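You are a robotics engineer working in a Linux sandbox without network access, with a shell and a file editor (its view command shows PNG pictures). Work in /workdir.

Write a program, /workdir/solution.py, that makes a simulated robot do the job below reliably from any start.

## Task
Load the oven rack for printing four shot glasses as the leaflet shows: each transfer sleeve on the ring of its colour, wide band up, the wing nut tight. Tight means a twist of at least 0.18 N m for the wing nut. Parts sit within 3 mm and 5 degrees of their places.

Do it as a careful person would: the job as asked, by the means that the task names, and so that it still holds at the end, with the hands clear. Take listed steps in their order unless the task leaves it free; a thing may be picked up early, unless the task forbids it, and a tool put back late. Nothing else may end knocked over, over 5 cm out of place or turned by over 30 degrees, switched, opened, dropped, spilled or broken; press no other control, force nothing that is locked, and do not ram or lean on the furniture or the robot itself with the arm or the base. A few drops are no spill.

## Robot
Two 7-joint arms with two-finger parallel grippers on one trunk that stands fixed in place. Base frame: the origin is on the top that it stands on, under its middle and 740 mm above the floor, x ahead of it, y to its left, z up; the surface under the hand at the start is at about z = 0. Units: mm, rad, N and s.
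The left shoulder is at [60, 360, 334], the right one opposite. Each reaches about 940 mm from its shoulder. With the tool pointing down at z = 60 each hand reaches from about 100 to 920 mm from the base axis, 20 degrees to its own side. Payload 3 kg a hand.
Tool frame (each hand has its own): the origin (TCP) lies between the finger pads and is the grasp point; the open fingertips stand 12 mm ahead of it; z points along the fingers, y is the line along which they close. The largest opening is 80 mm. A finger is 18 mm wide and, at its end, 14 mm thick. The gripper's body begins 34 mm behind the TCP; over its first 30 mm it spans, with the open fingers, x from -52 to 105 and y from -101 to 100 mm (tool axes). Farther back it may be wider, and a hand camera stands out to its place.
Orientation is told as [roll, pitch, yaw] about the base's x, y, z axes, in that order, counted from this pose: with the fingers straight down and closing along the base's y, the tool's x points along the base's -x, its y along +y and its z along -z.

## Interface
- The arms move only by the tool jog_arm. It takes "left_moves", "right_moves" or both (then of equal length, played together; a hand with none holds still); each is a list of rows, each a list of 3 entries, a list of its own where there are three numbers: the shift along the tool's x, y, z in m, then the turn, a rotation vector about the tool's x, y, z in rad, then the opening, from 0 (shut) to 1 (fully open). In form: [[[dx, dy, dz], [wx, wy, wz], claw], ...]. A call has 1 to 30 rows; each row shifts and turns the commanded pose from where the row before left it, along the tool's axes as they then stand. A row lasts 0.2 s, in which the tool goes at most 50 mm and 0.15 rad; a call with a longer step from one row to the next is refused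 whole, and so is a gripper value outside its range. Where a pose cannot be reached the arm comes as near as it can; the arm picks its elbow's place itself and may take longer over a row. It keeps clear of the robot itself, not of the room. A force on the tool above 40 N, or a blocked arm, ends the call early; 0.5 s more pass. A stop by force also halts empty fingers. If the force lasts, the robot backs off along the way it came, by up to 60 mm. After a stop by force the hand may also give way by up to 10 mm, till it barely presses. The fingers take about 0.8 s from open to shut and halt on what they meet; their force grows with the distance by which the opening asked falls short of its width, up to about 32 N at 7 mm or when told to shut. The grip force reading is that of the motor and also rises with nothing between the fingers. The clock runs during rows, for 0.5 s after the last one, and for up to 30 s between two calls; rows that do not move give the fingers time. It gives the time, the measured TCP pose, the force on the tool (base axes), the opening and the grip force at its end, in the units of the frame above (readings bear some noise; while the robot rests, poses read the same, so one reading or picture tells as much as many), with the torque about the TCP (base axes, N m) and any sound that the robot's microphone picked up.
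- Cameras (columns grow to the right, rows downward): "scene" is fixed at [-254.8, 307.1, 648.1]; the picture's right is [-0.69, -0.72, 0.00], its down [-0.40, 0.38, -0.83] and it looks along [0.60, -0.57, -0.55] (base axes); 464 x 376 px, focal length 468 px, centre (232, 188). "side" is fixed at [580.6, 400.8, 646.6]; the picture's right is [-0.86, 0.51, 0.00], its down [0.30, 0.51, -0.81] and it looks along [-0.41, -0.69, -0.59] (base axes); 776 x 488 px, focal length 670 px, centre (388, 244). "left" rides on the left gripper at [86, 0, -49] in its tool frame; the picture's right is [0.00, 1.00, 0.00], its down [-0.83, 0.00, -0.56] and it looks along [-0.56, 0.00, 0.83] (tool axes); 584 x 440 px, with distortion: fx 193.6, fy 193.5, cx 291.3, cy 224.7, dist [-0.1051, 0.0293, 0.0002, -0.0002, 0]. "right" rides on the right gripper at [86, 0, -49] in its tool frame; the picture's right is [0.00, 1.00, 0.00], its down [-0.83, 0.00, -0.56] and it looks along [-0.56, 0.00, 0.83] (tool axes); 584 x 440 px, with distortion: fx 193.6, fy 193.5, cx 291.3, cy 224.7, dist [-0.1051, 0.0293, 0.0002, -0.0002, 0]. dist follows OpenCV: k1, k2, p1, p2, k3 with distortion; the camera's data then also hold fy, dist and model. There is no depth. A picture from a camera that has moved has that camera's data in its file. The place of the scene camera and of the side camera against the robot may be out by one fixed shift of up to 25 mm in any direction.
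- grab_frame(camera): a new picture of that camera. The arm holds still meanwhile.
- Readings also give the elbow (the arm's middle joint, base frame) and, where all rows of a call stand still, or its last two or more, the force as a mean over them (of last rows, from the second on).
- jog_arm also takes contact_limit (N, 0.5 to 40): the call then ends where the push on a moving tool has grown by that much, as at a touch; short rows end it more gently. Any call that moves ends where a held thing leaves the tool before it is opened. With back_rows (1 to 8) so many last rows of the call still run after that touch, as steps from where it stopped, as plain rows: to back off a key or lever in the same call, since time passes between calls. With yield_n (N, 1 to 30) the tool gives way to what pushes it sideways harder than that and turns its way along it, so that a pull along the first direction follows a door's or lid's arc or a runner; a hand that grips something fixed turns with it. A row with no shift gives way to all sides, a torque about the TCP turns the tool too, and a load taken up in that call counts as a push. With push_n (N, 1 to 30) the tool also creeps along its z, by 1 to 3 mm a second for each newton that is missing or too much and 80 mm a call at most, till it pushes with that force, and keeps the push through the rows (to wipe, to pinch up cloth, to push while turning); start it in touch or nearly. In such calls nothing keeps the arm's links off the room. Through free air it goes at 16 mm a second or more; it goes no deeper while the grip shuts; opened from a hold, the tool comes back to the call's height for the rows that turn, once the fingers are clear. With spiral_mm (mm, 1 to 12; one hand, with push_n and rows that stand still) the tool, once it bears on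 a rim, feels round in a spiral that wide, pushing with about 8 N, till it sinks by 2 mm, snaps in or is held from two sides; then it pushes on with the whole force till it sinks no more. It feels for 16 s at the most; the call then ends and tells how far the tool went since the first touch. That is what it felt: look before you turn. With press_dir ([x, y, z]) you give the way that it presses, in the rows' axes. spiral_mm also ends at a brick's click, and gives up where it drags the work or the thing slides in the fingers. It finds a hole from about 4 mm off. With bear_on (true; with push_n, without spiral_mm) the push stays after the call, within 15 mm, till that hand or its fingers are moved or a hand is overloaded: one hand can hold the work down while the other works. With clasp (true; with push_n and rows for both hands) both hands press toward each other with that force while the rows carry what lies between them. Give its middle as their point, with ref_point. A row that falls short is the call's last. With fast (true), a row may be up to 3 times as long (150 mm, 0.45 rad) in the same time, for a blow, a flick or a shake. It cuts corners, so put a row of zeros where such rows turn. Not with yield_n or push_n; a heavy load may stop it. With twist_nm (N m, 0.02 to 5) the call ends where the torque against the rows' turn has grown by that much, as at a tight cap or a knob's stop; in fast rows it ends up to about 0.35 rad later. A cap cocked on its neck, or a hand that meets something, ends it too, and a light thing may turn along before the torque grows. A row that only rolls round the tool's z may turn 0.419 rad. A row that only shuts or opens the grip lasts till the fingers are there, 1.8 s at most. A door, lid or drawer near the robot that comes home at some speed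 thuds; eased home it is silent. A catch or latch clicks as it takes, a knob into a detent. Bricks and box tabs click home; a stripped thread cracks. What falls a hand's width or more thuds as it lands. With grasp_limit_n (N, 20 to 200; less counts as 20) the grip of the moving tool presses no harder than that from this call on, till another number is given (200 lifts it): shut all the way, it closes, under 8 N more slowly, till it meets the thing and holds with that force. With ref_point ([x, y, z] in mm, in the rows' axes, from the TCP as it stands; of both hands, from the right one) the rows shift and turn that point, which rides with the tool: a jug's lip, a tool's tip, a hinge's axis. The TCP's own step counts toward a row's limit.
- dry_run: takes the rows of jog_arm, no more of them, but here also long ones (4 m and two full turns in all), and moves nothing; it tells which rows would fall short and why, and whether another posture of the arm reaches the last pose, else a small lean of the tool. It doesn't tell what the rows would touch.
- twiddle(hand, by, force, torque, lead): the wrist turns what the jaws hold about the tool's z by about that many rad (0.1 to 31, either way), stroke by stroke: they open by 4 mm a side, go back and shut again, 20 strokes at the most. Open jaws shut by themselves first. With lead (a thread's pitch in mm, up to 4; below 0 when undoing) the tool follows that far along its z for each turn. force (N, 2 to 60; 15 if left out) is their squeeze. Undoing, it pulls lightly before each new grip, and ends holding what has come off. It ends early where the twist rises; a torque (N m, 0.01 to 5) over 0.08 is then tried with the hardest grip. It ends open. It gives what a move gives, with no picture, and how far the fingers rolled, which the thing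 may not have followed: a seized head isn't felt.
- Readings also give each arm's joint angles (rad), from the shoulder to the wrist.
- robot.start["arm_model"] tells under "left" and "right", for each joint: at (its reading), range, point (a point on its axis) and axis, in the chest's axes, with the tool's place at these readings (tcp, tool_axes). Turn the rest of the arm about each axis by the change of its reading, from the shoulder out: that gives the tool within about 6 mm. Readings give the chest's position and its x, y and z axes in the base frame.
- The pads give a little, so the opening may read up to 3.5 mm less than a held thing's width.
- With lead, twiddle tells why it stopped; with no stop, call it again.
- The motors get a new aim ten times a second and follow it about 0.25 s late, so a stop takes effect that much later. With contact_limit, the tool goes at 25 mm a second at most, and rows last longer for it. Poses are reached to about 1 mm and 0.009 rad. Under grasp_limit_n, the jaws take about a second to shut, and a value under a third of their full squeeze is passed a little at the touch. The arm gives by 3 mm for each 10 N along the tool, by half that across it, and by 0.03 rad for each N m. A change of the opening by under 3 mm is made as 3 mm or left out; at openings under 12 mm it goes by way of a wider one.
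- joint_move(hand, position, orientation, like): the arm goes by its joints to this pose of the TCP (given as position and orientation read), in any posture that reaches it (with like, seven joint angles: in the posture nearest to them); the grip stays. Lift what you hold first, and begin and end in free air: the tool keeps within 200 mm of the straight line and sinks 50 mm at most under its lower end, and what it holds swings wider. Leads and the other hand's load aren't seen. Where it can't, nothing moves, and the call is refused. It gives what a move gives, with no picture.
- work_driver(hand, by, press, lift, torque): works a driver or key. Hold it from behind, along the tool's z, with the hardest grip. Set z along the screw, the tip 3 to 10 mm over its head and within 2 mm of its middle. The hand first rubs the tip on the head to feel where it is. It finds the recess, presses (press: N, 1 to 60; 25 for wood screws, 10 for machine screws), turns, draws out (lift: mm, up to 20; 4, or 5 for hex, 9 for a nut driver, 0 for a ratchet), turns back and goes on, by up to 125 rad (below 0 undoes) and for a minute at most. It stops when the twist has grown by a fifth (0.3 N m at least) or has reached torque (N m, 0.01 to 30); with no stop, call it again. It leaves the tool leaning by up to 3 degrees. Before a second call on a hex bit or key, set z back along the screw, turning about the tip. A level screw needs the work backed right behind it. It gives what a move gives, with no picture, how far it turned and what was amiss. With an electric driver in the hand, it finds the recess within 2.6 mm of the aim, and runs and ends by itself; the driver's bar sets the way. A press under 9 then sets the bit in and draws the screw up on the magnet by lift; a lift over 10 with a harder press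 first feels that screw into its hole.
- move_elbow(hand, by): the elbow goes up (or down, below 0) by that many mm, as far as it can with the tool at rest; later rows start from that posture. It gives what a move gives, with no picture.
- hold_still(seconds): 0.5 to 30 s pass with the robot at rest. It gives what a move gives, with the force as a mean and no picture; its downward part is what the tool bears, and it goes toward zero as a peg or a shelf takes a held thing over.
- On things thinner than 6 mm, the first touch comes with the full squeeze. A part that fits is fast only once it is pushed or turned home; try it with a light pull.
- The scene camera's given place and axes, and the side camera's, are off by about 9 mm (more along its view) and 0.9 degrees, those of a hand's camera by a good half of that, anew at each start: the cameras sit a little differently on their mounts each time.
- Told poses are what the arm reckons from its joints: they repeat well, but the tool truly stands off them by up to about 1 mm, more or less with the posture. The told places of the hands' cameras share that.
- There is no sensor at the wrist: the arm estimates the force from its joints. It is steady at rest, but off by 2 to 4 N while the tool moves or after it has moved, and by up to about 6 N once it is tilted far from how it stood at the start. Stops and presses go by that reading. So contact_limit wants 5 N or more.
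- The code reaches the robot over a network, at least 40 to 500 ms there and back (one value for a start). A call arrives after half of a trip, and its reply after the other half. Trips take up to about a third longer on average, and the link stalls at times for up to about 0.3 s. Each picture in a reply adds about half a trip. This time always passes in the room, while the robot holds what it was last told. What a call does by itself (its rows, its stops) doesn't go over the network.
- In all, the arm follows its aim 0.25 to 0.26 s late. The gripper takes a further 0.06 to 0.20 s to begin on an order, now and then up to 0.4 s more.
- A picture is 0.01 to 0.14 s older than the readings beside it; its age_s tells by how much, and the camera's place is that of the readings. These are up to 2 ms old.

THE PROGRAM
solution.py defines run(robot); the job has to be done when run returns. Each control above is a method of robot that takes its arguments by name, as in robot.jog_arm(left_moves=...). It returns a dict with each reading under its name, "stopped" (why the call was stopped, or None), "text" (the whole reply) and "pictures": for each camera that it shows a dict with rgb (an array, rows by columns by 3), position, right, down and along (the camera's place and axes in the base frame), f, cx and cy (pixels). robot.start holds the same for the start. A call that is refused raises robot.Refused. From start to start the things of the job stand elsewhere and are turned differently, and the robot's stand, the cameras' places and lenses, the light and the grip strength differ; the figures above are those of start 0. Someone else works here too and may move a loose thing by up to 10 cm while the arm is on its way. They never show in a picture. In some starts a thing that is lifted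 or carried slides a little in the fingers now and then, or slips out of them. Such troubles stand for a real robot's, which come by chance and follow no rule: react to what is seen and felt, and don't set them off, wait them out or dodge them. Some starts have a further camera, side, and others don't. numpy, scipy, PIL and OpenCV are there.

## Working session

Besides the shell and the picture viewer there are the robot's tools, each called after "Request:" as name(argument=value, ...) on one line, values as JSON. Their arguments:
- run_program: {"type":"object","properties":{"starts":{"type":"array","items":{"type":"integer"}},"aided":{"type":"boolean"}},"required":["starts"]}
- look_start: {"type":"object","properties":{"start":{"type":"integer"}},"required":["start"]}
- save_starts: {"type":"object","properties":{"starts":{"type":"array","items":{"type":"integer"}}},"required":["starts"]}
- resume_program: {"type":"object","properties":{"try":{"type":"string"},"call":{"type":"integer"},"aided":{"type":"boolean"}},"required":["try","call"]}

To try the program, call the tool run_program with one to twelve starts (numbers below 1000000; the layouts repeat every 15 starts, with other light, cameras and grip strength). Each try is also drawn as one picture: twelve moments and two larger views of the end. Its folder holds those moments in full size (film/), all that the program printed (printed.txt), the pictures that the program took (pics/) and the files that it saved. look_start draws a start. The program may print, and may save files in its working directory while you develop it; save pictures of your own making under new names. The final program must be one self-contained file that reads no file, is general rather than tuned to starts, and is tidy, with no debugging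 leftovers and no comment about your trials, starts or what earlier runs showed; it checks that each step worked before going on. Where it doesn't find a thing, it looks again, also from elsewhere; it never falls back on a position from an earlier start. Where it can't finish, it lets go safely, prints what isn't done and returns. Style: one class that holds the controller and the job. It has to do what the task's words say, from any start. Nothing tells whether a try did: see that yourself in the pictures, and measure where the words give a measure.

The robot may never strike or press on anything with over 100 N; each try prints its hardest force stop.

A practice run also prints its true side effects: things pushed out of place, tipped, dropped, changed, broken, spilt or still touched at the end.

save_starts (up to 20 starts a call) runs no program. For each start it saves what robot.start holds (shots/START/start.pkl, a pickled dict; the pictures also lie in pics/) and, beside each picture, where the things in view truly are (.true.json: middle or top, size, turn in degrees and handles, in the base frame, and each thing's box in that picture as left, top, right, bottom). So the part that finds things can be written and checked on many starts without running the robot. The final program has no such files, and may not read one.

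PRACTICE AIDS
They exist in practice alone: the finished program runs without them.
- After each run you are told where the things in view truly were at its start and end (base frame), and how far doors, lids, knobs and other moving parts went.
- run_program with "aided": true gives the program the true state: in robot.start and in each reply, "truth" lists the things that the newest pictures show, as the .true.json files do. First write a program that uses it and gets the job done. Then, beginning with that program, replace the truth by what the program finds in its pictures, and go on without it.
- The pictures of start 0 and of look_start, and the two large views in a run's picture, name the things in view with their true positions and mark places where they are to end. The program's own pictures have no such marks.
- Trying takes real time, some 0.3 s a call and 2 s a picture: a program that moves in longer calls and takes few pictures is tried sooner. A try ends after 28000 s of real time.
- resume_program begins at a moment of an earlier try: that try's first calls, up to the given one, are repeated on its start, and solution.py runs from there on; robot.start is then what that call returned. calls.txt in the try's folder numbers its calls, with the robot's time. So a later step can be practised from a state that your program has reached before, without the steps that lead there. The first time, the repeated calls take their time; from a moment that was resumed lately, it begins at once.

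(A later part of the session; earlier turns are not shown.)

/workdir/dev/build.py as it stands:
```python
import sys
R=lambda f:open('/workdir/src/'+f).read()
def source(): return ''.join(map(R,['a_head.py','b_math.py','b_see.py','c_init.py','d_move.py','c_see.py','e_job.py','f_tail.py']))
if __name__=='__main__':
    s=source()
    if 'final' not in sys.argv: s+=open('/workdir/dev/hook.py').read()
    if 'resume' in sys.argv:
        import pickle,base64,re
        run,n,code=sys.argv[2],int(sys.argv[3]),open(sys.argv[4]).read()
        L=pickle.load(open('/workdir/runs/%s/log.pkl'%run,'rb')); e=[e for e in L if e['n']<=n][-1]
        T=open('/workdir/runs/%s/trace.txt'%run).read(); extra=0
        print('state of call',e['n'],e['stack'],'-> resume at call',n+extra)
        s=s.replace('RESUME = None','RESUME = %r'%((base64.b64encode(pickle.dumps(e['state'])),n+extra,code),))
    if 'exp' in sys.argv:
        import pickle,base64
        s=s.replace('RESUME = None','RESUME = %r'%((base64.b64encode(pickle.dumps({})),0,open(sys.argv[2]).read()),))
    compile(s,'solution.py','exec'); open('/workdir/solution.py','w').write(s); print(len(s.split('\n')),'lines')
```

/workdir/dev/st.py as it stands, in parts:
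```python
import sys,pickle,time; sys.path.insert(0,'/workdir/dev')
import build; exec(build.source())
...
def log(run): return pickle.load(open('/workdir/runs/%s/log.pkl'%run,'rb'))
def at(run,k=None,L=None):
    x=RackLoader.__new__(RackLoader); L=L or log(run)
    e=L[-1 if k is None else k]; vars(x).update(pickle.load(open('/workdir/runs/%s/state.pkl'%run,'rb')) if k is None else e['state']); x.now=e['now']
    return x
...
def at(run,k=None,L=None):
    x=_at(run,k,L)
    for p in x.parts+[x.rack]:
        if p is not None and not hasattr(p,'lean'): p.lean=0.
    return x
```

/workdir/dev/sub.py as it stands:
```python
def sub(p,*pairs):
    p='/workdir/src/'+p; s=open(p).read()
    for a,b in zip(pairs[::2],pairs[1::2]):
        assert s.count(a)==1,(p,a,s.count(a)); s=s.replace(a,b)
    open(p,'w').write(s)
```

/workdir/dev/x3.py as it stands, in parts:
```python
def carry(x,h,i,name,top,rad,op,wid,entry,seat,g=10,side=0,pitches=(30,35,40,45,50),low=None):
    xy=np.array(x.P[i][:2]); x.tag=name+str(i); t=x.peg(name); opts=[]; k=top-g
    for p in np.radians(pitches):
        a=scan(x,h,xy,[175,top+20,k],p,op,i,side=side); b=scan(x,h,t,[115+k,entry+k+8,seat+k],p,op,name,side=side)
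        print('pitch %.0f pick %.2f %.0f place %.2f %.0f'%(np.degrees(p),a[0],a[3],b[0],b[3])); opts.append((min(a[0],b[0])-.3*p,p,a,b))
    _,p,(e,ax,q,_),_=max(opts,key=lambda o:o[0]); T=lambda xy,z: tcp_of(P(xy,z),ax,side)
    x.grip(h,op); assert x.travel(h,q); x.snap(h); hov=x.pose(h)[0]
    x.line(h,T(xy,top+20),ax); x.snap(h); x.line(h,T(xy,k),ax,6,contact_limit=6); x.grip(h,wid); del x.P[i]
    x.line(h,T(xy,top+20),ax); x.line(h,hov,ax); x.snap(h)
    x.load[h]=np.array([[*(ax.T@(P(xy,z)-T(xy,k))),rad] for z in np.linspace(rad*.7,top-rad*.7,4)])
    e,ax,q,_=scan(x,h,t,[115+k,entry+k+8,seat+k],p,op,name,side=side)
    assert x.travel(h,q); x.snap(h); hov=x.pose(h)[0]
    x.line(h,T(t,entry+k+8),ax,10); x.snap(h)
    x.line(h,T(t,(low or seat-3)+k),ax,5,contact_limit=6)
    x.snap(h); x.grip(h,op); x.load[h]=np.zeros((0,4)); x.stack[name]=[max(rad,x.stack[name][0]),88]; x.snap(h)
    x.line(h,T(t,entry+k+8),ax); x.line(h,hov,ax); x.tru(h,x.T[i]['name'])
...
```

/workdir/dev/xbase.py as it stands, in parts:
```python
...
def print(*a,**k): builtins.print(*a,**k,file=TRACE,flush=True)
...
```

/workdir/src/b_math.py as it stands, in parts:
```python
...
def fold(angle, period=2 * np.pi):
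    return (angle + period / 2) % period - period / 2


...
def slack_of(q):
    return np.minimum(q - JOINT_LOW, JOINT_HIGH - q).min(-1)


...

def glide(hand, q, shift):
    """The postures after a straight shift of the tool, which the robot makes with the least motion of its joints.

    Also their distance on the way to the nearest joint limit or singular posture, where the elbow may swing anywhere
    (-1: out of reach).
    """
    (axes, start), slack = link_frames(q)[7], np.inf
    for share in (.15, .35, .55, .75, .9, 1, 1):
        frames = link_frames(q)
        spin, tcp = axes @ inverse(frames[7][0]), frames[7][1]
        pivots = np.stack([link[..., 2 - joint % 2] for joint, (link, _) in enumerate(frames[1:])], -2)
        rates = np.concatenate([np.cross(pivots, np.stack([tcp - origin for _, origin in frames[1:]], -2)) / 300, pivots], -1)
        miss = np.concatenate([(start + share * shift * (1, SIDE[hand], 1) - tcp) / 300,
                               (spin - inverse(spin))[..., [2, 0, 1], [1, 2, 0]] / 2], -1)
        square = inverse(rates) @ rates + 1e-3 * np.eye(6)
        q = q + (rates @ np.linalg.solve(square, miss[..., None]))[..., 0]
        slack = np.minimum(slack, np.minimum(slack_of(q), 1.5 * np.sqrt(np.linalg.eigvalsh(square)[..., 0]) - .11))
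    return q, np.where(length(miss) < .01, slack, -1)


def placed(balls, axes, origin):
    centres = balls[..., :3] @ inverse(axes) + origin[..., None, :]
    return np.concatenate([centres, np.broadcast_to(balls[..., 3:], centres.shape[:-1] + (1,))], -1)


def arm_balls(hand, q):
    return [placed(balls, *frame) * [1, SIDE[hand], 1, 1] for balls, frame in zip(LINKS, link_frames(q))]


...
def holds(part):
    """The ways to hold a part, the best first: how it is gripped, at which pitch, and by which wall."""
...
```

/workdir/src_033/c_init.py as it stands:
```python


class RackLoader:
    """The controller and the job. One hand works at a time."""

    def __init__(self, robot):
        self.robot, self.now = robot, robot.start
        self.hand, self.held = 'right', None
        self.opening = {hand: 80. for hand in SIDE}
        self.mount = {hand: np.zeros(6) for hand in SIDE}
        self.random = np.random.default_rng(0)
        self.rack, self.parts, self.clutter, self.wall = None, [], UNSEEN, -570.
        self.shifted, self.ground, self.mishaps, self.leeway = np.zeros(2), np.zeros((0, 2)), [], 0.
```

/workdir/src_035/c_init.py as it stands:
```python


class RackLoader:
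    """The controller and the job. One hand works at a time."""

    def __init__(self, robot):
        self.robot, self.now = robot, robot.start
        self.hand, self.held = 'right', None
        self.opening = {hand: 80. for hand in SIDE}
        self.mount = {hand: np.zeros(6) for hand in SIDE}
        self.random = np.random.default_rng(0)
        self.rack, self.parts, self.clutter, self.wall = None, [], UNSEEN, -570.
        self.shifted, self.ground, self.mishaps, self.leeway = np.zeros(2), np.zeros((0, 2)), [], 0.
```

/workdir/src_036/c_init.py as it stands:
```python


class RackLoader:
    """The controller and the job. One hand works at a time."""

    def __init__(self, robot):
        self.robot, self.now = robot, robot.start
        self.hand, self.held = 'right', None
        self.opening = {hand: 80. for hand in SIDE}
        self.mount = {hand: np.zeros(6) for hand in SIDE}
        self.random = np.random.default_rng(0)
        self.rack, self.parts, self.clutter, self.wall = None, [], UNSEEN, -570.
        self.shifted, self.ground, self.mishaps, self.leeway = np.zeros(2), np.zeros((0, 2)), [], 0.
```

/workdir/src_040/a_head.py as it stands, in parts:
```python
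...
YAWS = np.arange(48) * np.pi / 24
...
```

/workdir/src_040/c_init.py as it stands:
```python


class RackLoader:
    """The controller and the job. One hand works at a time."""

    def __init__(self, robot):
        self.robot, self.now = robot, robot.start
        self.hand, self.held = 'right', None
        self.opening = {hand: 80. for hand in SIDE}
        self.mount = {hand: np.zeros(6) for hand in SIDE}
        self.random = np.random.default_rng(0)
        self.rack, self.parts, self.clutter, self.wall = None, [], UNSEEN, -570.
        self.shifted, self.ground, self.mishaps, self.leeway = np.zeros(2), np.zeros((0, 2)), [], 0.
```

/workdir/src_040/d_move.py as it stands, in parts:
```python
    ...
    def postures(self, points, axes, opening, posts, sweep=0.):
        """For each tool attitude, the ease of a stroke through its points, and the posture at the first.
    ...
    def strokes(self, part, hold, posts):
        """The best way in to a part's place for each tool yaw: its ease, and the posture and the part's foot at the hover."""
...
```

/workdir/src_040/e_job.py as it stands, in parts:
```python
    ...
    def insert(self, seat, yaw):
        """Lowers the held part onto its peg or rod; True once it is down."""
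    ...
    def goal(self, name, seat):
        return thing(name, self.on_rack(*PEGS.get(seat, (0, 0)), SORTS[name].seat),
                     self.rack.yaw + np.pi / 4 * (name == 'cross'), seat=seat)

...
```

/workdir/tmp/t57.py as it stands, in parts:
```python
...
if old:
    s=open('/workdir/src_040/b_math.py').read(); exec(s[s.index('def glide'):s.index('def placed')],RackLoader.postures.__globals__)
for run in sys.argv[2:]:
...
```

```bash
cd /workdir; cat > tmp/t58.py <<'E'
import sys,glob; sys.path.insert(0,'/workdir/dev')
from st import *
G=RackLoader.postures.__globals__; new=G['glide']
s=open('/workdir/src_040/b_math.py').read(); exec(s[s.index('def glide'):s.index('def placed')],G); old=G['glide']
for run in ('040_start116','040_start121'):
    L=log(run); k=max(i for i,e in enumerate(L) if 'inspect' in e['stack']); x=at(run,k,L)
    nut=[p for p in x.parts if p.name=='nut'][0]; print(nut.foot,np.degrees(nut.yaw),x.wall)
    posts=x.posts(nut)
    for hold in holds(nut)[:8]:
        for g in (old,new):
            G['glide']=g
            w=x.strokes(nut,hold,posts); idx=[i for i in range(48) if abs(fold(YAWS[i],np.pi))<.53]
            b=max(idx,key=lambda i:w[i].ease)
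            pl=x.strokes(x.goal('nut','rod'),hold,posts)
            print(round(np.degrees(hold.pitch)),g is new,np.array([w[i].ease for i in idx]).round(1),w[b].q.round(1),'place %.2f'%max(p.ease for p in pl))
E
python tmp/t58.py
```

```text
[ 443.33 -450.01   -0.  ] 143.32036881926018 -683.5
34 False [-1. -1. -1. -1. -1. -1. -1. -1. -1. -1. -1. -1. -1. -1. -1. -1. -1. -1.] [0. 0. 0. 0. 0. 0. 0.] place 1.38
34 True [-1. -1. -1. -1. -1. -1. -1. -1. -1. -1. -1. -1. -1. -1. -1. -1. -1. -1.] [0. 0. 0. 0. 0. 0. 0.] place 1.38
42 False [-1. -1. -1. -1. -1. -1. -1. -1. -1. -1. -1. -1. -1. -1. -1. -1. -1. -1.] [0. 0. 0. 0. 0. 0. 0.] place 1.39
42 True [-1. -1. -1. -1. -1. -1. -1. -1. -1. -1. -1. -1. -1. -1. -1. -1. -1. -1.] [0. 0. 0. 0. 0. 0. 0.] place 1.39
26 False [ 0.9  0.3 -1.  -1.  -1.  -1.  -1.  -1.  -1.  -1.  -1.  -1.  -1.  -1.  -1.  -1.  -1.   0.1] [-1.4 -0.2  1.5  2.6  2.6 -0.3  1.3] place 1.35
26 True [ 0.2  0.2 -1.  -1.  -1.  -1.  -1.  -1.  -1.  -1.  -1.  -1.  -1.  -1.  -1.  -1.  -1.   0.1] [-1.1 -0.4  0.8  2.8 -2.3 -0.2 -0.6] place 1.35
50 False [-1. -1. -1. -1. -1. -1. -1. -1. -1. -1. -1. -1. -1. -1. -1. -1. -1. -1.] [0. 0. 0. 0. 0. 0. 0.] place 1.39
50 True [-1. -1. -1. -1. -1. -1. -1. -1. -1. -1. -1. -1. -1. -1. -1. -1. -1. -1.] [0. 0. 0. 0. 0. 0. 0.] place 1.39
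15 False [ 0.4  0.3 -0.  -1.  -1.  -1.  -1.  -1.  -1.  -1.  -1.   0.1 -1.  -1.  -1.  -1.  -1.  -1. ] [ 0.5 -0.4 -0.8  2.9 -1.   0.4 -1.9] place 0.56
15 True [ 0.2  0.1 -1.  -1.  -1.  -1.  -1.  -1.  -1.  -1.  -1.   0.1 -1.  -1.  -1.  -1.  -1.  -1. ] [-1.5 -1.7  1.5  2.8  1.7  1.4 -3.6] place 0.42
58 False [-1. -1. -1. -1. -1. -1. -1. -1. -1. -1. -1. -1. -1. -1. -1. -1. -1. -1.] [0. 0. 0. 0. 0. 0. 0.] place 1.25
58 True [-1. -1. -1. -1. -1. -1. -1. -1. -1. -1. -1. -1. -1. -1. -1. -1. -1. -1.] [0. 0. 0. 0. 0. 0. 0.] place 1.21
0 False [-1. -1. -1. -1. -1. -1. -1. -1. -1. -1. -1. -1. -1. -1. -1. -1. -1. -1.] [0. 0. 0. 0. 0. 0. 0.] place -1.00
0 True [-1. -1. -1. -1. -1. -1. -1. -1. -1. -1. -1. -1. -1. -1. -1. -1. -1. -1.] [0. 0. 0. 0. 0. 0. 0.] place -1.00
66 False [-1. -1. -1. -1. -1. -1. -1. -1. -1. -1. -1. -1. -1. -1. -1. -1. -1. -1.] [0. 0. 0. 0. 0. 0. 0.] place 1.11
66 True [-1. -1. -1. -1. -1. -1. -1. -1. -1. -1. -1. -1. -1. -1. -1. -1. -1. -1.] [0. 0. 0. 0. 0. 0. 0.] place 1.11
[ 438.31 -346.22   -0.  ] 4.770289080405972 -691.0
34 False [-1. -1. -1. -1. -1. -1. -1. -1. -1. -1. -1.  0. -0. -1. -1. -1. -1. -1.] [ 0.1 -0.3  0.1  2.9  2.   0.1  1. ] place 1.37
34 True [-1. -1. -1. -1. -1. -1. -1. -1. -1. -1. -1.  0. -0. -1. -1. -1. -1. -1.] [ 0.1 -0.3  0.1  2.9  2.   0.1  1. ] place 1.37
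42 False [-1. -1. -1. -1. -1. -1. -1. -1. -1. -1. -1. -1. -1. -1. -1. -1. -1. -1.] [0. 0. 0. 0. 0. 0. 0.] place 1.38
42 True [-1. -1. -1. -1. -1. -1. -1. -1. -1. -1. -1. -1. -1. -1. -1. -1. -1. -1.] [0. 0. 0. 0. 0. 0. 0.] place 1.38
26 False [-0.1  0.   0.2  0.4 -1.   1.1  1.1  0.6  0.3  0.2  0.5  1.   0.3  0.4  0.3  0.2  0.  -0. ] [-1.1 -0.4  1.   2.8 -2.1 -0.3 -0.7] place 1.14
26 True [-0.1  0.   0.2  0.4 -1.   0.2  0.2  0.1  0.1  0.2  0.5  0.2  0.2  0.4  0.3  0.2  0.  -0. ] [-1.1 -0.9  1.4  2.9  1.8  0.8  1.8] place 1.14
50 False [-1. -1. -1. -1. -1. -1. -1. -1. -1. -1. -1. -1. -1. -1. -1. -1. -1. -1.] [0. 0. 0. 0. 0. 0. 0.] place 1.38
50 True [-1. -1. -1. -1. -1. -1. -1. -1. -1. -1. -1. -1. -1. -1. -1. -1. -1. -1.] [0. 0. 0. 0. 0. 0. 0.] place 1.38
15 False [ 1.1  1.4  1.4  1.4  1.3 -1.  -0.9 -1.  -1.1  0.1 -1.2 -2.4  0.7 -2.3  1.4  1.4  1.4  1.1] [-1.5 -0.5  1.6  2.5  0.5  1.  -0.7] place 0.46
15 True [ 1.1  1.4  1.4  1.4  1.3 -1.  -0.9 -1.  -1.1 -2.4 -1.2 -2.4  0.7 -2.3  1.4  1.4  1.4  1.1] [-1.5 -0.5  1.6  2.5  0.5  1.  -0.7] place 0.46
58 False [-1. -1. -1. -1. -1. -1. -1. -1. -1. -1. -1. -1. -1. -1. -1. -1. -1. -1.] [0. 0. 0. 0. 0. 0. 0.] place 1.35
58 True [-1. -1. -1. -1. -1. -1. -1. -1. -1. -1. -1. -1. -1. -1. -1. -1. -1. -1.] [0. 0. 0. 0. 0. 0. 0.] place 1.35
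0 False [-1.  -1.  -1.   0.8  1.4 -1.  -1.  -1.  -1.  -1.  -1.   0.1  0.4  0.9  1.  -1.  -1.  -1. ] [-1.3 -0.5  1.4  2.6  0.8  0.8 -1.1] place -1.00
0 True [-1.  -1.  -1.   0.8  1.4 -1.  -1.  -1.  -1.  -1.  -1.   0.1  0.4  0.9  1.  -1.  -1.  -1. ] [-1.3 -0.5  1.4  2.6  0.8  0.8 -1.1] place -1.00
66 False [-1. -1. -1. -1. -1. -1. -1. -1. -1. -1. -1. -1. -1. -1. -1. -1. -1. -1.] [0. 0. 0. 0. 0. 0. 0.] place 1.33
66 True [-1. -1. -1. -1. -1. -1. -1. -1. -1. -1. -1. -1. -1. -1. -1. -1. -1. -1.] [0. 0. 0. 0. 0. 0. 0.] place 1.32
```

```bash
cd /workdir; python - <<'E'
import sys; sys.path.insert(0,'/workdir/dev')
from sub import sub
sub('b_math.py','''        slack = np.minimum(slack, np.minimum(slack_of(q), 1.5 * np.sqrt(np.linalg.eigvalsh(square)[..., 0]) - .11))
''','''        firmness = 3 * np.sqrt(np.linalg.eigvalsh(square)[..., 0]) - .24
        slack = np.minimum(slack, np.minimum(slack_of(q), np.maximum(firmness, .03)))
''')
E
OMP_NUM_THREADS=1 timeout 570 python tmp/t57.py new 040_start116 040_start121 040_start117 040_start118 040_start112
cat > tmp/t59.py <<'E'
import sys,glob,re; sys.path.insert(0,'/workdir/dev')
from st import *
out=[]
for f in sorted(glob.glob('/workdir/runs/03[2-6]*/log.pkl')+glob.glob('/workdir/runs/040*/log.pkl')):
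    run=f.split('/')[-2]
    try: L=log(run)
    except Exception as e: continue
    for e in L:
        s=e['state']
        if s['hand']!='right' or s['rack'] is None or 'survey' in e['stack']: continue
        q=np.array(e['now']['right_joint angles']); links=arm_balls('right',q)
        g=[(l[:,1]-l[:,3]-s['wall']).min() for l in links]
        out.append((min(g[2:5]),g[5],g[6],run,e['n'],s['wall']))
for k in range(3):
    print(k,len(out),[(round(o[k]),o[3][:3]+o[3][9:],o[4],o[5]) for o in sorted(out,key=lambda o:o[k])[:14]])
print(sorted(set(round(o[5]) for o in out)))
E
python tmp/t59.py
```

```text
040_start116 0.87 1.21 1.38 0.71 0.67 1.31 0.98 R0.55 0.83 0.90 1.36 1.34 0.90 1.26 0.34 27s
040_start121 0.54 0.85 0.94 1.01 0.61 1.36 1.29 0.49 1.18 1.17 1.35 0.65 1.26 0.55 20s
040_start117 0.70 1.02 0.99 1.36 0.60 1.32 1.34 0.42 0.82 1.31 1.27 1.00 1.36 1.31 14s
040_start118 0.57 0.98 1.37 1.36 0.55 1.27 1.29 0.20 0.71 1.27 1.33 0.90 1.30 0.83 36s
040_start112 0.93 1.13 1.36 0.77 0.74 1.35 0.65 0.32 1.11 0.99 1.15 0.89 1.20 1.33 17s
0 6124 [(26, '03245', 226, np.float64(-590.5)), (48, '0360', 787, np.float64(-590.5)), (54, '03240', 152, np.float64(-691.0)), (54, '040121', 64, np.float64(-691.0)), (54, '03465', 49, np.float64(-683.5)), (55, '03465', 62, np.float64(-683.5)), (55, '03570', 53, np.float64(-691.0)), (55, '040114', 50, np.float64(-679.0)), (55, '03578', 49, np.float64(-689.5)), (56, '03570', 49, np.float64(-691.0)), (56, '03240', 150, np.float64(-691.0)), (56, '03463', 51, np.float64(-689.5)), (56, '03459', 59, np.float64(-682.0)), (57, '03239', 239, np.float64(-691.0))]
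1 6124 [(14, '0365', 611, np.float64(-691.0)), (28, '0365', 605, np.float64(-691.0)), (30, '0368', 534, np.float64(-691.0)), (36, '03464', 248, np.float64(-680.5)), (37, '0368', 528, np.float64(-691.0)), (38, '03579', 226, np.float64(-680.5)), (48, '03350', 147, np.float64(-680.5)), (49, '03350', 141, np.float64(-680.5)), (50, '03350', 139, np.float64(-680.5)), (51, '03240', 167, np.float64(-691.0)), (54, '03244', 198, np.float64(-682.0)), (55, '03352', 188, np.float64(-589.0)), (55, '03240', 175, np.float64(-691.0)), (55, '03352', 194, np.float64(-589.0))]
2 6124 [(15, '03243', 219, np.float64(-682.0)), (15, '03243', 221, np.float64(-682.0)), (19, '03356', 258, np.float64(-689.5)), (21, '03243', 255, np.float64(-689.5)), (21, '03243', 253, np.float64(-689.5)), (21, '03356', 266, np.float64(-689.5)), (22, '03243', 261, np.float64(-689.5)), (23, '03573', 228, np.float64(-689.5)), (23, '040118', 273, np.float64(-689.5)), (23, '040113', 168, np.float64(-682.0)), (23, '03356', 260, np.float64(-689.5)), (23, '03458', 225, np.float64(-691.0)), (24, '040118', 271, np.float64(-689.5)), (24, '03573', 230, np.float64(-689.5))]
[-694, -691, -690, -688, -684, -682, -680, -679, -594, -592, -590, -589, -582]
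```

```bash
cd /workdir; python dev/build.py
```

```text
1679 lines
```

Request:
run_program(starts=[124,125,126,127,128,129,130,131,132,133,134,135])

```text
start 124: the program ran to its end; ended at 905 s after 549 calls; force stops 0; side effects: none; picture: runs/042_start124/film.png
truly, at the start (base frame, mm): oven rack middle [269.0, -400.0, 59.0], turned -92.0 degrees; white shot glass middle [128.0, -497.0, 40.0], turned -79.0 degrees; sunrise transfer sleeve middle [359.0, -607.0, 37.0], turned -94.0 degrees; silicone wrap middle [179.0, -263.0, 32.0], turned -100.0 degrees; white shot glass middle [286.0, -529.0, 40.0], turned -88.0 degrees; flower transfer sleeve middle [182.0, -627.0, 37.0], turned -102.0 degrees; silicone wrap middle [157.0, -143.0, 32.0], turned -91.0 degrees; white shot glass middle [407.0, -419.0, 40.0], turned -115.0 degrees; mountain transfer sleeve middle [449.0, -632.0, 37.0], turned -52.0 degrees; silicone wrap middle [277.0, -240.0, 32.0], turned -84.0 degrees; white shot glass middle [423.0, -515.0, 40.0], turned -64.0 degrees; wave transfer sleeve middle [347.0, -530.0, 37.0], turned -15.0 degrees; silicone wrap middle [268.0, -149.0, 32.0], turned -83.0 degrees; hold-down cross middle [422.0, -206.0, 8.0], turned -87.0 degrees; wing nut middle [446.0, -321.0, 11.0], turned -28.0 degrees; shipping label middle [412.0, -65.0, 75.0], turned -90.0 degrees
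truly, at the end (base frame, mm): oven rack middle [285.0, -394.0, 59.0], turned -93.0 degrees; white shot glass middle [327.0, -439.0, 48.0], turned -90.0 degrees; sunrise transfer sleeve middle [244.0, -348.0, 45.0], turned -110.0 degrees; silicone wrap middle [327.0, -439.0, 40.0], turned -133.0 degrees; white shot glass middle [331.0, -354.0, 48.0], turned -151.0 degrees; flower transfer sleeve middle [241.0, -434.0, 45.0], turned 155.0 degrees; silicone wrap middle [330.0, -353.0, 40.0], turned -141.0 degrees; white shot glass middle [241.0, -434.0, 48.0], turned 144.0 degrees; mountain transfer sleeve middle [327.0, -439.0, 45.0], turned 175.0 degrees; silicone wrap middle [242.0, -434.0, 40.0], turned -163.0 degrees; white shot glass middle [244.0, -348.0, 48.0], turned -157.0 degrees; wave transfer sleeve middle [330.0, -354.0, 45.0], turned 40.0 degrees; silicone wrap middle [244.0, -347.0, 40.0], turned 166.0 degrees; hold-down cross middle [286.0, -394.0, 96.0], turned -3.0 degrees; wing nut middle [285.0, -394.0, 115.0], turned 104.0 degrees
The rack is loaded and the wing nut is tight.

start 125: the program ran to its end; ended at 683 s after 532 calls; force stops 0; side effects: none; picture: runs/042_start125/film.png
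truly, at the start (base frame, mm): oven rack middle [245.0, -390.0, 59.0], turned -93.0 degrees; white shot glass middle [208.0, -525.0, 40.0], turned -97.0 degrees; sunrise transfer sleeve middle [363.0, -638.0, 37.0], turned -83.0 degrees; silicone wrap middle [220.0, -243.0, 32.0], turned -114.0 degrees; white shot glass middle [290.0, -532.0, 40.0], turned -94.0 degrees; flower transfer sleeve middle [171.0, -632.0, 37.0], turned -51.0 degrees; silicone wrap middle [169.0, -147.0, 32.0], turned -106.0 degrees; white shot glass middle [403.0, -463.0, 40.0], turned -78.0 degrees; mountain transfer sleeve middle [448.0, -568.0, 37.0], turned -65.0 degrees; silicone wrap middle [313.0, -253.0, 32.0], turned -97.0 degrees; white shot glass middle [377.0, -529.0, 40.0], turned -105.0 degrees; wave transfer sleeve middle [279.0, -599.0, 37.0], turned -47.0 degrees; silicone wrap middle [298.0, -154.0, 32.0], turned -82.0 degrees; hold-down cross middle [425.0, -210.0, 8.0], turned -84.0 degrees; wing nut middle [459.0, -346.0, 11.0], turned -53.0 degrees; shipping label middle [412.0, -65.0, 75.0], turned -90.0 degrees
truly, at the end (base frame, mm): oven rack middle [281.0, -381.0, 59.0], turned -92.0 degrees; white shot glass middle [322.0, -425.0, 48.0], turned -123.0 degrees; sunrise transfer sleeve middle [240.0, -336.0, 45.0], turned -102.0 degrees; silicone wrap middle [322.0, -424.0, 40.0], turned -139.0 degrees; white shot glass middle [326.0, -340.0, 48.0], turned -148.0 degrees; flower transfer sleeve middle [236.0, -421.0, 45.0], turned 159.0 degrees; silicone wrap middle [325.0, -341.0, 40.0], turned -131.0 degrees; white shot glass middle [237.0, -421.0, 48.0], turned -171.0 degrees; mountain transfer sleeve middle [322.0, -424.0, 45.0], turned 69.0 degrees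; silicone wrap middle [236.0, -421.0, 40.0], turned -153.0 degrees; white shot glass middle [240.0, -337.0, 48.0], turned -92.0 degrees; wave transfer sleeve middle [325.0, -340.0, 45.0], turned -132.0 degrees; silicone wrap middle [240.0, -336.0, 40.0], turned -165.0 degrees; hold-down cross middle [282.0, -381.0, 96.0], turned -3.0 degrees; wing nut middle [281.0, -381.0, 115.0], turned 112.0 degrees
The rack is loaded and the wing nut is tight.

start 126: the program ran to its end; ended at 1216 s after 826 calls; force stops 0; side effects: none; picture: runs/042_start126/film.png
truly, at the start (base frame, mm): oven rack middle [237.0, -397.0, 59.0], turned -85.0 degrees; white shot glass middle [224.0, -534.0, 40.0], turned -97.0 degrees; sunrise transfer sleeve middle [365.0, -624.0, 37.0], turned -108.0 degrees; silicone wrap middle [176.0, -252.0, 32.0], turned -97.0 degrees; white shot glass middle [294.0, -531.0, 40.0], turned -83.0 degrees; silicone wrap middle [234.0, -159.0, 32.0], turned -95.0 degrees; white shot glass middle [403.0, -406.0, 40.0], turned -85.0 degrees; mountain transfer sleeve middle [450.0, -617.0, 37.0], turned -38.0 degrees; silicone wrap middle [266.0, -240.0, 32.0], turned -107.0 degrees; white shot glass middle [394.0, -498.0, 40.0], turned -88.0 degrees; wave transfer sleeve middle [260.0, -609.0, 37.0], turned -50.0 degrees; silicone wrap middle [305.0, -165.0, 32.0], turned -90.0 degrees; hold-down cross middle [414.0, -226.0, 8.0], turned -96.0 degrees; wing nut middle [445.0, -345.0, 11.0], turned -17.0 degrees; leaflet middle [658.0, 175.0, 139.0], turned -90.0 degrees; shipping label middle [412.0, -65.0, 75.0], turned -90.0 degrees
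truly, at the end (base frame, mm): oven rack middle [278.0, -397.0, 59.0], turned -85.0 degrees; white shot glass middle [325.0, -435.0, 48.0], turned -115.0 degrees; sunrise transfer sleeve middle [231.0, -358.0, 45.0], turned -111.0 degrees; silicone wrap middle [323.0, -435.0, 40.0], turned -142.0 degrees; white shot glass middle [316.0, -350.0, 48.0], turned -92.0 degrees; flower transfer sleeve middle [239.0, -444.0, 45.0], turned -81.0 degrees; silicone wrap middle [238.0, -443.0, 40.0], turned -145.0 degrees; white shot glass middle [238.0, -443.0, 48.0], turned 175.0 degrees; mountain transfer sleeve middle [324.0, -435.0, 45.0], turned -140.0 degrees; silicone wrap middle [316.0, -351.0, 40.0], turned -115.0 degrees; white shot glass middle [230.0, -358.0, 48.0], turned -91.0 degrees; wave transfer sleeve middle [316.0, -350.0, 45.0], turned -120.0 degrees; silicone wrap middle [231.0, -358.0, 40.0], turned -55.0 degrees; hold-down cross middle [279.0, -397.0, 96.0], turned 12.0 degrees; wing nut middle [445.0, -345.0, 11.0], turned -17.0 degrees
Stopped: a cross would not go on the rack. Not done: the cross, the wing nut, tightening it.

start 127: the program ran to its end; ended at 873 s after 562 calls; force stops 0; side effects: none; picture: runs/042_start127/film.png
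truly, at the start (base frame, mm): oven rack middle [255.0, -291.0, 59.0], turned -81.0 degrees; white shot glass middle [211.0, -423.0, 40.0], turned -88.0 degrees; sunrise transfer sleeve middle [434.0, -406.0, 37.0], turned -114.0 degrees; silicone wrap middle [104.0, -204.0, 32.0], turned -76.0 degrees; white shot glass middle [290.0, -426.0, 40.0], turned -90.0 degrees; flower transfer sleeve middle [181.0, -501.0, 37.0], turned -49.0 degrees; silicone wrap middle [118.0, -63.0, 32.0], turned -85.0 degrees; white shot glass middle [441.0, -341.0, 40.0], turned -79.0 degrees; mountain transfer sleeve middle [371.0, -494.0, 37.0], turned -80.0 degrees; silicone wrap middle [346.0, -138.0, 32.0], turned -78.0 degrees; white shot glass middle [509.0, -333.0, 40.0], turned -90.0 degrees; wave transfer sleeve middle [265.0, -536.0, 37.0], turned -31.0 degrees; silicone wrap middle [250.0, -89.0, 32.0], turned -108.0 degrees; hold-down cross middle [461.0, -130.0, 8.0], turned -85.0 degrees; wing nut middle [424.0, -261.0, 11.0], turned -49.0 degrees; leaflet middle [628.0, -232.0, 139.0], turned -90.0 degrees
truly, at the end (base frame, mm): oven rack middle [272.0, -291.0, 59.0], turned -81.0 degrees; white shot glass middle [309.0, -242.0, 48.0], turned -5.0 degrees; sunrise transfer sleeve middle [223.0, -254.0, 45.0], turned -107.0 degrees; silicone wrap middle [309.0, -243.0, 40.0], turned -99.0 degrees; white shot glass middle [321.0, -327.0, 48.0], turned -59.0 degrees; flower transfer sleeve middle [236.0, -340.0, 45.0], turned -125.0 degrees; silicone wrap middle [322.0, -328.0, 40.0], turned -40.0 degrees; white shot glass middle [223.0, -255.0, 48.0], turned -64.0 degrees; mountain transfer sleeve middle [321.0, -328.0, 45.0], turned -124.0 degrees; silicone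 wrap middle [235.0, -340.0, 40.0], turned -170.0 degrees; white shot glass middle [236.0, -339.0, 48.0], turned 84.0 degrees; wave transfer sleeve middle [309.0, -243.0, 45.0], turned -59.0 degrees; silicone wrap middle [222.0, -254.0, 40.0], turned -96.0 degrees; hold-down cross middle [272.0, -290.0, 96.0], turned 10.0 degrees; wing nut middle [272.0, -291.0, 115.0], turned -27.0 degrees
The rack is loaded and the wing nut is tight.

start 128: the program ran to its end; ended at 910 s after 557 calls; force stops 0; side effects: none; picture: runs/042_start128/film.png
truly, at the start (base frame, mm): oven rack middle [238.0, -386.0, 59.0], turned -93.0 degrees; white shot glass middle [198.0, -528.0, 40.0], turned -104.0 degrees; sunrise transfer sleeve middle [295.0, -527.0, 37.0], turned -104.0 degrees; silicone wrap middle [226.0, -246.0, 32.0], turned -90.0 degrees; white shot glass middle [395.0, -438.0, 40.0], turned -116.0 degrees; flower transfer sleeve middle [134.0, -516.0, 37.0], turned -87.0 degrees; silicone wrap middle [157.0, -185.0, 32.0], turned -89.0 degrees; white shot glass middle [475.0, -437.0, 40.0], turned -97.0 degrees; mountain transfer sleeve middle [501.0, -580.0, 37.0], turned -60.0 degrees; silicone wrap middle [306.0, -248.0, 32.0], turned -88.0 degrees; white shot glass middle [421.0, -504.0, 40.0], turned -109.0 degrees; wave transfer sleeve middle [330.0, -629.0, 37.0], turned -44.0 degrees; silicone wrap middle [259.0, -149.0, 32.0], turned -111.0 degrees; hold-down cross middle [437.0, -218.0, 8.0], turned -89.0 degrees; wing nut middle [412.0, -336.0, 11.0], turned -12.0 degrees; shipping label middle [412.0, -65.0, 75.0], turned -90.0 degrees
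truly, at the end (base frame, mm): oven rack middle [274.0, -371.0, 59.0], turned -93.0 degrees; white shot glass middle [315.0, -417.0, 48.0], turned -121.0 degrees; sunrise transfer sleeve middle [234.0, -326.0, 45.0], turned -40.0 degrees; silicone wrap middle [319.0, -330.0, 40.0], turned -114.0 degrees; white shot glass middle [319.0, -330.0, 48.0], turned -95.0 degrees; flower transfer sleeve middle [229.0, -412.0, 45.0], turned -112.0 degrees; silicone wrap middle [315.0, -416.0, 40.0], turned -127.0 degrees; white shot glass middle [234.0, -327.0, 48.0], turned 163.0 degrees; mountain transfer sleeve middle [314.0, -416.0, 45.0], turned 106.0 degrees; silicone wrap middle [229.0, -413.0, 40.0], turned -114.0 degrees; white shot glass middle [229.0, -413.0, 48.0], turned -141.0 degrees; wave transfer sleeve middle [319.0, -330.0, 45.0], turned -107.0 degrees; silicone wrap middle [235.0, -326.0, 40.0], turned 163.0 degrees; hold-down cross middle [275.0, -371.0, 96.0], turned -3.0 degrees; wing nut middle [274.0, -371.0, 115.0], turned -27.0 degrees
The rack is loaded and the wing nut is tight.

start 129: the program ran to its end; ended at 789 s after 526 calls; force stops 0; side effects: none; picture: runs/042_start129/film.png
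truly, at the start (base frame, mm): oven rack middle [247.0, -384.0, 59.0], turned -92.0 degrees; white shot glass middle [227.0, -507.0, 40.0], turned -86.0 degrees; sunrise transfer sleeve middle [362.0, -554.0, 37.0], turned -94.0 degrees; silicone wrap middle [226.0, -247.0, 32.0], turned -96.0 degrees; white shot glass middle [299.0, -519.0, 40.0], turned -87.0 degrees; flower transfer sleeve middle [182.0, -594.0, 37.0], turned -54.0 degrees; silicone wrap middle [222.0, -173.0, 32.0], turned -90.0 degrees; white shot glass middle [404.0, -435.0, 40.0], turned -102.0 degrees; mountain transfer sleeve middle [407.0, -626.0, 37.0], turned -72.0 degrees; silicone wrap middle [302.0, -238.0, 32.0], turned -92.0 degrees; white shot glass middle [429.0, -518.0, 40.0], turned -113.0 degrees; wave transfer sleeve middle [265.0, -606.0, 37.0], turned -48.0 degrees; silicone wrap middle [311.0, -141.0, 32.0], turned -87.0 degrees; hold-down cross middle [413.0, -201.0, 8.0], turned -87.0 degrees; wing nut middle [377.0, -328.0, 11.0], turned -32.0 degrees; shipping label middle [412.0, -65.0, 75.0], turned -90.0 degrees
truly, at the end (base frame, mm): oven rack middle [262.0, -368.0, 59.0], turned -91.0 degrees; white shot glass middle [305.0, -412.0, 48.0], turned -116.0 degrees; sunrise transfer sleeve middle [220.0, -325.0, 45.0], turned -73.0 degrees; silicone wrap middle [305.0, -410.0, 40.0], turned -135.0 degrees; white shot glass middle [305.0, -326.0, 48.0], turned -132.0 degrees; flower transfer sleeve middle [219.0, -412.0, 45.0], turned -151.0 degrees; silicone wrap middle [304.0, -326.0, 40.0], turned -151.0 degrees; white shot glass middle [219.0, -411.0, 48.0], turned 144.0 degrees; mountain transfer sleeve middle [305.0, -411.0, 45.0], turned -131.0 degrees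; silicone wrap middle [218.0, -412.0, 40.0], turned -116.0 degrees; white shot glass middle [220.0, -325.0, 48.0], turned -135.0 degrees; wave transfer sleeve middle [305.0, -325.0, 45.0], turned -102.0 degrees; silicone wrap middle [220.0, -324.0, 40.0], turned 109.0 degrees; hold-down cross middle [263.0, -368.0, 96.0], turned -1.0 degrees; wing nut middle [262.0, -368.0, 115.0], turned -98.0 degrees
truly, parts that move: brown carton back bottom flap turns from 90 (shut) to 0 (open) degrees: 0 at the start, 0 to 0 on the way, 0 at the end
The rack is loaded and the wing nut is tight.

start 130: the program ran to its end; ended at 735 s after 482 calls; force stops 0; side effects: none; picture: runs/042_start130/film.png
truly, at the start (base frame, mm): oven rack middle [257.0, -394.0, 59.0], turned -92.0 degrees; white shot glass middle [206.0, -523.0, 40.0], turned -79.0 degrees; sunrise transfer sleeve middle [365.0, -625.0, 37.0], turned -85.0 degrees; silicone wrap middle [221.0, -237.0, 32.0], turned -89.0 degrees; white shot glass middle [291.0, -518.0, 40.0], turned -91.0 degrees; silicone wrap middle [134.0, -159.0, 32.0], turned -119.0 degrees; white shot glass middle [419.0, -455.0, 40.0], turned -86.0 degrees; mountain transfer sleeve middle [454.0, -584.0, 37.0], turned -35.0 degrees; silicone wrap middle [291.0, -247.0, 32.0], turned -89.0 degrees; white shot glass middle [431.0, -514.0, 40.0], turned -92.0 degrees; wave transfer sleeve middle [278.0, -574.0, 37.0], turned -2.0 degrees; silicone wrap middle [306.0, -158.0, 32.0], turned -79.0 degrees; hold-down cross middle [429.0, -227.0, 8.0], turned -93.0 degrees; wing nut middle [468.0, -380.0, 11.0], turned -31.0 degrees; shipping label middle [412.0, -65.0, 75.0], turned -90.0 degrees; label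 feeder middle [438.0, -65.0, 38.0], turned -90.0 degrees
truly, at the end (base frame, mm): oven rack middle [281.0, -382.0, 59.0], turned -93.0 degrees; white shot glass middle [321.0, -426.0, 48.0], turned -112.0 degrees; sunrise transfer sleeve middle [241.0, -335.0, 45.0], turned -105.0 degrees; silicone wrap middle [321.0, -426.0, 40.0], turned -92.0 degrees; white shot glass middle [326.0, -341.0, 48.0], turned -154.0 degrees; flower transfer sleeve middle [237.0, -423.0, 45.0], turned 139.0 degrees; silicone wrap middle [327.0, -343.0, 40.0], turned 157.0 degrees; white shot glass middle [237.0, -423.0, 48.0], turned 166.0 degrees; mountain transfer sleeve middle [320.0, -426.0, 45.0], turned -104.0 degrees; silicone wrap middle [237.0, -423.0, 40.0], turned -151.0 degrees; white shot glass middle [241.0, -336.0, 48.0], turned -20.0 degrees; wave transfer sleeve middle [327.0, -342.0, 45.0], turned -9.0 degrees; silicone wrap middle [240.0, -334.0, 40.0], turned -157.0 degrees; hold-down cross middle [281.0, -382.0, 96.0], turned -3.0 degrees; wing nut middle [281.0, -382.0, 115.0], turned 156.0 degrees
The rack is loaded and the wing nut is tight.

start 131: the program ran to its end; ended at 847 s after 575 calls; force stops 0; side effects: pressed on wallx- with the arm or base; picture: runs/042_start131/film.png
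truly, at the start (base frame, mm): oven rack middle [293.0, -384.0, 59.0], turned -89.0 degrees; white shot glass middle [130.0, -490.0, 40.0], turned -101.0 degrees; sunrise transfer sleeve middle [366.0, -599.0, 37.0], turned -89.0 degrees; silicone wrap middle [150.0, -267.0, 32.0], turned -106.0 degrees; white shot glass middle [248.0, -513.0, 40.0], turned -80.0 degrees; flower transfer sleeve middle [100.0, -583.0, 37.0], turned -84.0 degrees; silicone wrap middle [234.0, -191.0, 32.0], turned -78.0 degrees; white shot glass middle [341.0, -525.0, 40.0], turned -89.0 degrees; mountain transfer sleeve middle [443.0, -622.0, 37.0], turned -67.0 degrees; silicone wrap middle [305.0, -248.0, 32.0], turned -90.0 degrees; white shot glass middle [430.0, -510.0, 40.0], turned -112.0 degrees; wave transfer sleeve middle [291.0, -603.0, 37.0], turned -37.0 degrees; silicone wrap middle [322.0, -174.0, 32.0], turned -85.0 degrees; hold-down cross middle [424.0, -225.0, 8.0], turned -87.0 degrees; wing nut middle [443.0, -449.0, 11.0], turned -36.0 degrees; leaflet middle [585.0, -441.0, 139.0], turned -90.0 degrees
truly, at the end (base frame, mm): oven rack middle [292.0, -383.0, 59.0], turned -89.0 degrees; white shot glass middle [335.0, -425.0, 48.0], turned -115.0 degrees; sunrise transfer sleeve middle [249.0, -339.0, 45.0], turned -122.0 degrees; silicone wrap middle [335.0, -424.0, 40.0], turned -118.0 degrees; white shot glass middle [335.0, -339.0, 48.0], turned -79.0 degrees; flower transfer sleeve middle [251.0, -426.0, 45.0], turned 164.0 degrees; silicone wrap middle [335.0, -340.0, 40.0], turned -104.0 degrees; white shot glass middle [250.0, -426.0, 48.0], turned -164.0 degrees; mountain transfer sleeve middle [335.0, -425.0, 45.0], turned 175.0 degrees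; silicone wrap middle [251.0, -427.0, 40.0], turned -146.0 degrees; white shot glass middle [249.0, -340.0, 48.0], turned -171.0 degrees; wave transfer sleeve middle [334.0, -340.0, 45.0], turned -28.0 degrees; silicone wrap middle [248.0, -339.0, 40.0], turned -55.0 degrees; hold-down cross middle [292.0, -382.0, 96.0], turned 91.0 degrees; wing nut middle [292.0, -383.0, 115.0], turned 120.0 degrees
The rack is loaded and the wing nut is tight.

start 132: the program ran to its end; ended at 708 s after 511 calls; force stops 0; side effects: none; picture: runs/042_start132/film.png
truly, at the start (base frame, mm): oven rack middle [259.0, -403.0, 59.0], turned -93.0 degrees; white shot glass middle [229.0, -533.0, 40.0], turned -92.0 degrees; sunrise transfer sleeve middle [364.0, -609.0, 37.0], turned -84.0 degrees; silicone wrap middle [218.0, -250.0, 32.0], turned -88.0 degrees; white shot glass middle [292.0, -534.0, 40.0], turned -89.0 degrees; silicone wrap middle [134.0, -160.0, 32.0], turned -78.0 degrees; white shot glass middle [443.0, -446.0, 40.0], turned -108.0 degrees; mountain transfer sleeve middle [457.0, -539.0, 37.0], turned -23.0 degrees; silicone wrap middle [321.0, -257.0, 32.0], turned -96.0 degrees; white shot glass middle [367.0, -528.0, 40.0], turned -90.0 degrees; wave transfer sleeve middle [288.0, -595.0, 37.0], turned 6.0 degrees; silicone wrap middle [280.0, -151.0, 32.0], turned -72.0 degrees; hold-down cross middle [429.0, -213.0, 8.0], turned -80.0 degrees; wing nut middle [429.0, -312.0, 11.0], turned -17.0 degrees; shipping label middle [412.0, -65.0, 75.0], turned -90.0 degrees; label feeder middle [438.0, -65.0, 38.0], turned -90.0 degrees
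truly, at the end (base frame, mm): oven rack middle [284.0, -390.0, 59.0], turned -94.0 degrees; white shot glass middle [324.0, -436.0, 48.0], turned -126.0 degrees; sunrise transfer sleeve middle [244.0, -344.0, 45.0], turned -104.0 degrees; silicone wrap middle [324.0, -435.0, 40.0], turned -97.0 degrees; white shot glass middle [330.0, -350.0, 48.0], turned -160.0 degrees; flower transfer sleeve middle [239.0, -431.0, 45.0], turned -129.0 degrees; silicone wrap middle [330.0, -352.0, 40.0], turned -157.0 degrees; white shot glass middle [244.0, -345.0, 48.0], turned -126.0 degrees; mountain transfer sleeve middle [324.0, -436.0, 45.0], turned -95.0 degrees; silicone wrap middle [239.0, -431.0, 40.0], turned -129.0 degrees; white shot glass middle [240.0, -430.0, 48.0], turned -168.0 degrees; wave transfer sleeve middle [330.0, -351.0, 45.0], turned -35.0 degrees; silicone wrap middle [243.0, -344.0, 40.0], turned -165.0 degrees; hold-down cross middle [285.0, -391.0, 96.0], turned -3.0 degrees; wing nut middle [284.0, -390.0, 115.0], turned -16.0 degrees
The rack is loaded and the wing nut is tight.

start 133: the program ran to its end; ended at 764 s after 512 calls; force stops 0; side effects: none; picture: runs/042_start133/film.png
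truly, at the start (base frame, mm): oven rack middle [269.0, -391.0, 59.0], turned -89.0 degrees; white shot glass middle [229.0, -532.0, 40.0], turned -96.0 degrees; sunrise transfer sleeve middle [362.0, -598.0, 37.0], turned -90.0 degrees; silicone wrap middle [219.0, -258.0, 32.0], turned -92.0 degrees; white shot glass middle [290.0, -526.0, 40.0], turned -90.0 degrees; flower transfer sleeve middle [91.0, -480.0, 37.0], turned -92.0 degrees; silicone wrap middle [161.0, -162.0, 32.0], turned -93.0 degrees; white shot glass middle [439.0, -470.0, 40.0], turned -85.0 degrees; mountain transfer sleeve middle [443.0, -629.0, 37.0], turned -59.0 degrees; silicone wrap middle [298.0, -252.0, 32.0], turned -96.0 degrees; white shot glass middle [420.0, -526.0, 40.0], turned -92.0 degrees; wave transfer sleeve middle [259.0, -604.0, 37.0], turned -54.0 degrees; silicone wrap middle [293.0, -146.0, 32.0], turned -86.0 degrees; hold-down cross middle [419.0, -216.0, 8.0], turned -94.0 degrees; wing nut middle [427.0, -393.0, 11.0], turned 2.0 degrees; leaflet middle [605.0, -426.0, 139.0], turned -89.0 degrees
truly, at the end (base frame, mm): oven rack middle [285.0, -390.0, 59.0], turned -90.0 degrees; white shot glass middle [328.0, -434.0, 48.0], turned -126.0 degrees; sunrise transfer sleeve middle [241.0, -347.0, 45.0], turned -104.0 degrees; silicone wrap middle [329.0, -434.0, 40.0], turned -91.0 degrees; white shot glass middle [328.0, -347.0, 48.0], turned -105.0 degrees; flower transfer sleeve middle [242.0, -433.0, 45.0], turned -83.0 degrees; silicone wrap middle [328.0, -348.0, 40.0], turned -130.0 degrees; white shot glass middle [243.0, -434.0, 48.0], turned 125.0 degrees; mountain transfer sleeve middle [329.0, -433.0, 45.0], turned 180.0 degrees; silicone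 wrap middle [242.0, -434.0, 40.0], turned -142.0 degrees; white shot glass middle [241.0, -348.0, 48.0], turned 111.0 degrees; wave transfer sleeve middle [328.0, -348.0, 45.0], turned -48.0 degrees; silicone wrap middle [242.0, -347.0, 40.0], turned -161.0 degrees; hold-down cross middle [285.0, -390.0, 96.0], turned 0.0 degrees; wing nut middle [285.0, -390.0, 115.0], turned -118.0 degrees
The rack is loaded and the wing nut is tight.

start 134: the program ran to its end; ended at 703 s after 503 calls; force stops 0; side effects: none; picture: runs/042_start134/film.png
truly, at the start (base frame, mm): oven rack middle [255.0, -380.0, 59.0], turned -87.0 degrees; white shot glass middle [161.0, -513.0, 40.0], turned -75.0 degrees; sunrise transfer sleeve middle [366.0, -614.0, 37.0], turned -85.0 degrees; silicone wrap middle [223.0, -245.0, 32.0], turned -91.0 degrees; white shot glass middle [280.0, -516.0, 40.0], turned -86.0 degrees; flower transfer sleeve middle [162.0, -581.0, 37.0], turned -53.0 degrees; silicone wrap middle [200.0, -149.0, 32.0], turned -107.0 degrees; white shot glass middle [358.0, -534.0, 40.0], turned -93.0 degrees; mountain transfer sleeve middle [434.0, -626.0, 37.0], turned -46.0 degrees; silicone wrap middle [305.0, -245.0, 32.0], turned -92.0 degrees; white shot glass middle [446.0, -501.0, 40.0], turned -55.0 degrees; wave transfer sleeve middle [247.0, -594.0, 37.0], turned -63.0 degrees; silicone wrap middle [303.0, -154.0, 32.0], turned -86.0 degrees; hold-down cross middle [419.0, -244.0, 8.0], turned -92.0 degrees; wing nut middle [420.0, -429.0, 11.0], turned -5.0 degrees; shipping label middle [412.0, -65.0, 75.0], turned -90.0 degrees
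truly, at the end (base frame, mm): oven rack middle [283.0, -391.0, 59.0], turned -87.0 degrees; white shot glass middle [329.0, -432.0, 48.0], turned -71.0 degrees; sunrise transfer sleeve middle [237.0, -351.0, 45.0], turned -76.0 degrees; silicone wrap middle [328.0, -430.0, 40.0], turned -101.0 degrees; white shot glass middle [323.0, -346.0, 48.0], turned -89.0 degrees; flower transfer sleeve middle [243.0, -436.0, 45.0], turned -116.0 degrees; silicone wrap middle [323.0, -346.0, 40.0], turned -165.0 degrees; white shot glass middle [243.0, -436.0, 48.0], turned -156.0 degrees; mountain transfer sleeve middle [329.0, -431.0, 45.0], turned -104.0 degrees; silicone wrap middle [242.0, -437.0, 40.0], turned -134.0 degrees; white shot glass middle [237.0, -351.0, 48.0], turned -76.0 degrees; wave transfer sleeve middle [322.0, -346.0, 45.0], turned -97.0 degrees; silicone wrap middle [237.0, -351.0, 40.0], turned -174.0 degrees; hold-down cross middle [283.0, -391.0, 96.0], turned 92.0 degrees; wing nut middle [283.0, -391.0, 115.0], turned -11.0 degrees
The rack is loaded and the wing nut is tight.

start 135: the program ran to its end; ended at 1026 s after 642 calls; force stops 0; side effects: none; picture: runs/042_start135/film.png
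truly, at the start (base frame, mm): oven rack middle [234.0, -286.0, 59.0], turned -90.0 degrees; white shot glass middle [179.0, -428.0, 40.0], turned -70.0 degrees; sunrise transfer sleeve middle [370.0, -455.0, 37.0], turned -89.0 degrees; silicone wrap middle [223.0, -147.0, 32.0], turned -76.0 degrees; white shot glass middle [292.0, -414.0, 40.0], turned -76.0 degrees; flower transfer sleeve middle [160.0, -494.0, 37.0], turned -84.0 degrees; silicone wrap middle [106.0, -93.0, 32.0], turned -85.0 degrees; white shot glass middle [446.0, -367.0, 40.0], turned -96.0 degrees; mountain transfer sleeve middle [464.0, -524.0, 37.0], turned -86.0 degrees; silicone wrap middle [299.0, -148.0, 32.0], turned -80.0 degrees; white shot glass middle [371.0, -392.0, 40.0], turned -81.0 degrees; wave transfer sleeve middle [302.0, -522.0, 37.0], turned -15.0 degrees; silicone wrap middle [275.0, -54.0, 32.0], turned -96.0 degrees; hold-down cross middle [456.0, -108.0, 8.0], turned -102.0 degrees; wing nut middle [369.0, -242.0, 11.0], turned -18.0 degrees; leaflet middle [635.0, -269.0, 139.0], turned -88.0 degrees
truly, at the end (base frame, mm): oven rack middle [255.0, -266.0, 59.0], turned -90.0 degrees; white shot glass middle [299.0, -223.0, 48.0], turned 5.0 degrees; sunrise transfer sleeve middle [212.0, -222.0, 45.0], turned -82.0 degrees; silicone wrap middle [300.0, -224.0, 40.0], turned -70.0 degrees; white shot glass middle [298.0, -309.0, 48.0], turned -54.0 degrees; flower transfer sleeve middle [212.0, -308.0, 45.0], turned -114.0 degrees; silicone wrap middle [297.0, -309.0, 40.0], turned 0.0 degrees; white shot glass middle [212.0, -308.0, 48.0], turned 136.0 degrees; mountain transfer sleeve middle [297.0, -309.0, 45.0], turned -139.0 degrees; silicone wrap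 middle [213.0, -222.0, 40.0], turned -79.0 degrees; white shot glass middle [213.0, -223.0, 48.0], turned -74.0 degrees; wave transfer sleeve middle [299.0, -223.0, 45.0], turned -24.0 degrees; silicone wrap middle [212.0, -307.0, 40.0], turned 147.0 degrees; hold-down cross middle [255.0, -265.0, 96.0], turned -1.0 degrees; wing nut middle [255.0, -266.0, 115.0], turned -49.0 degrees
The rack is loaded and the wing nut is tight.
```

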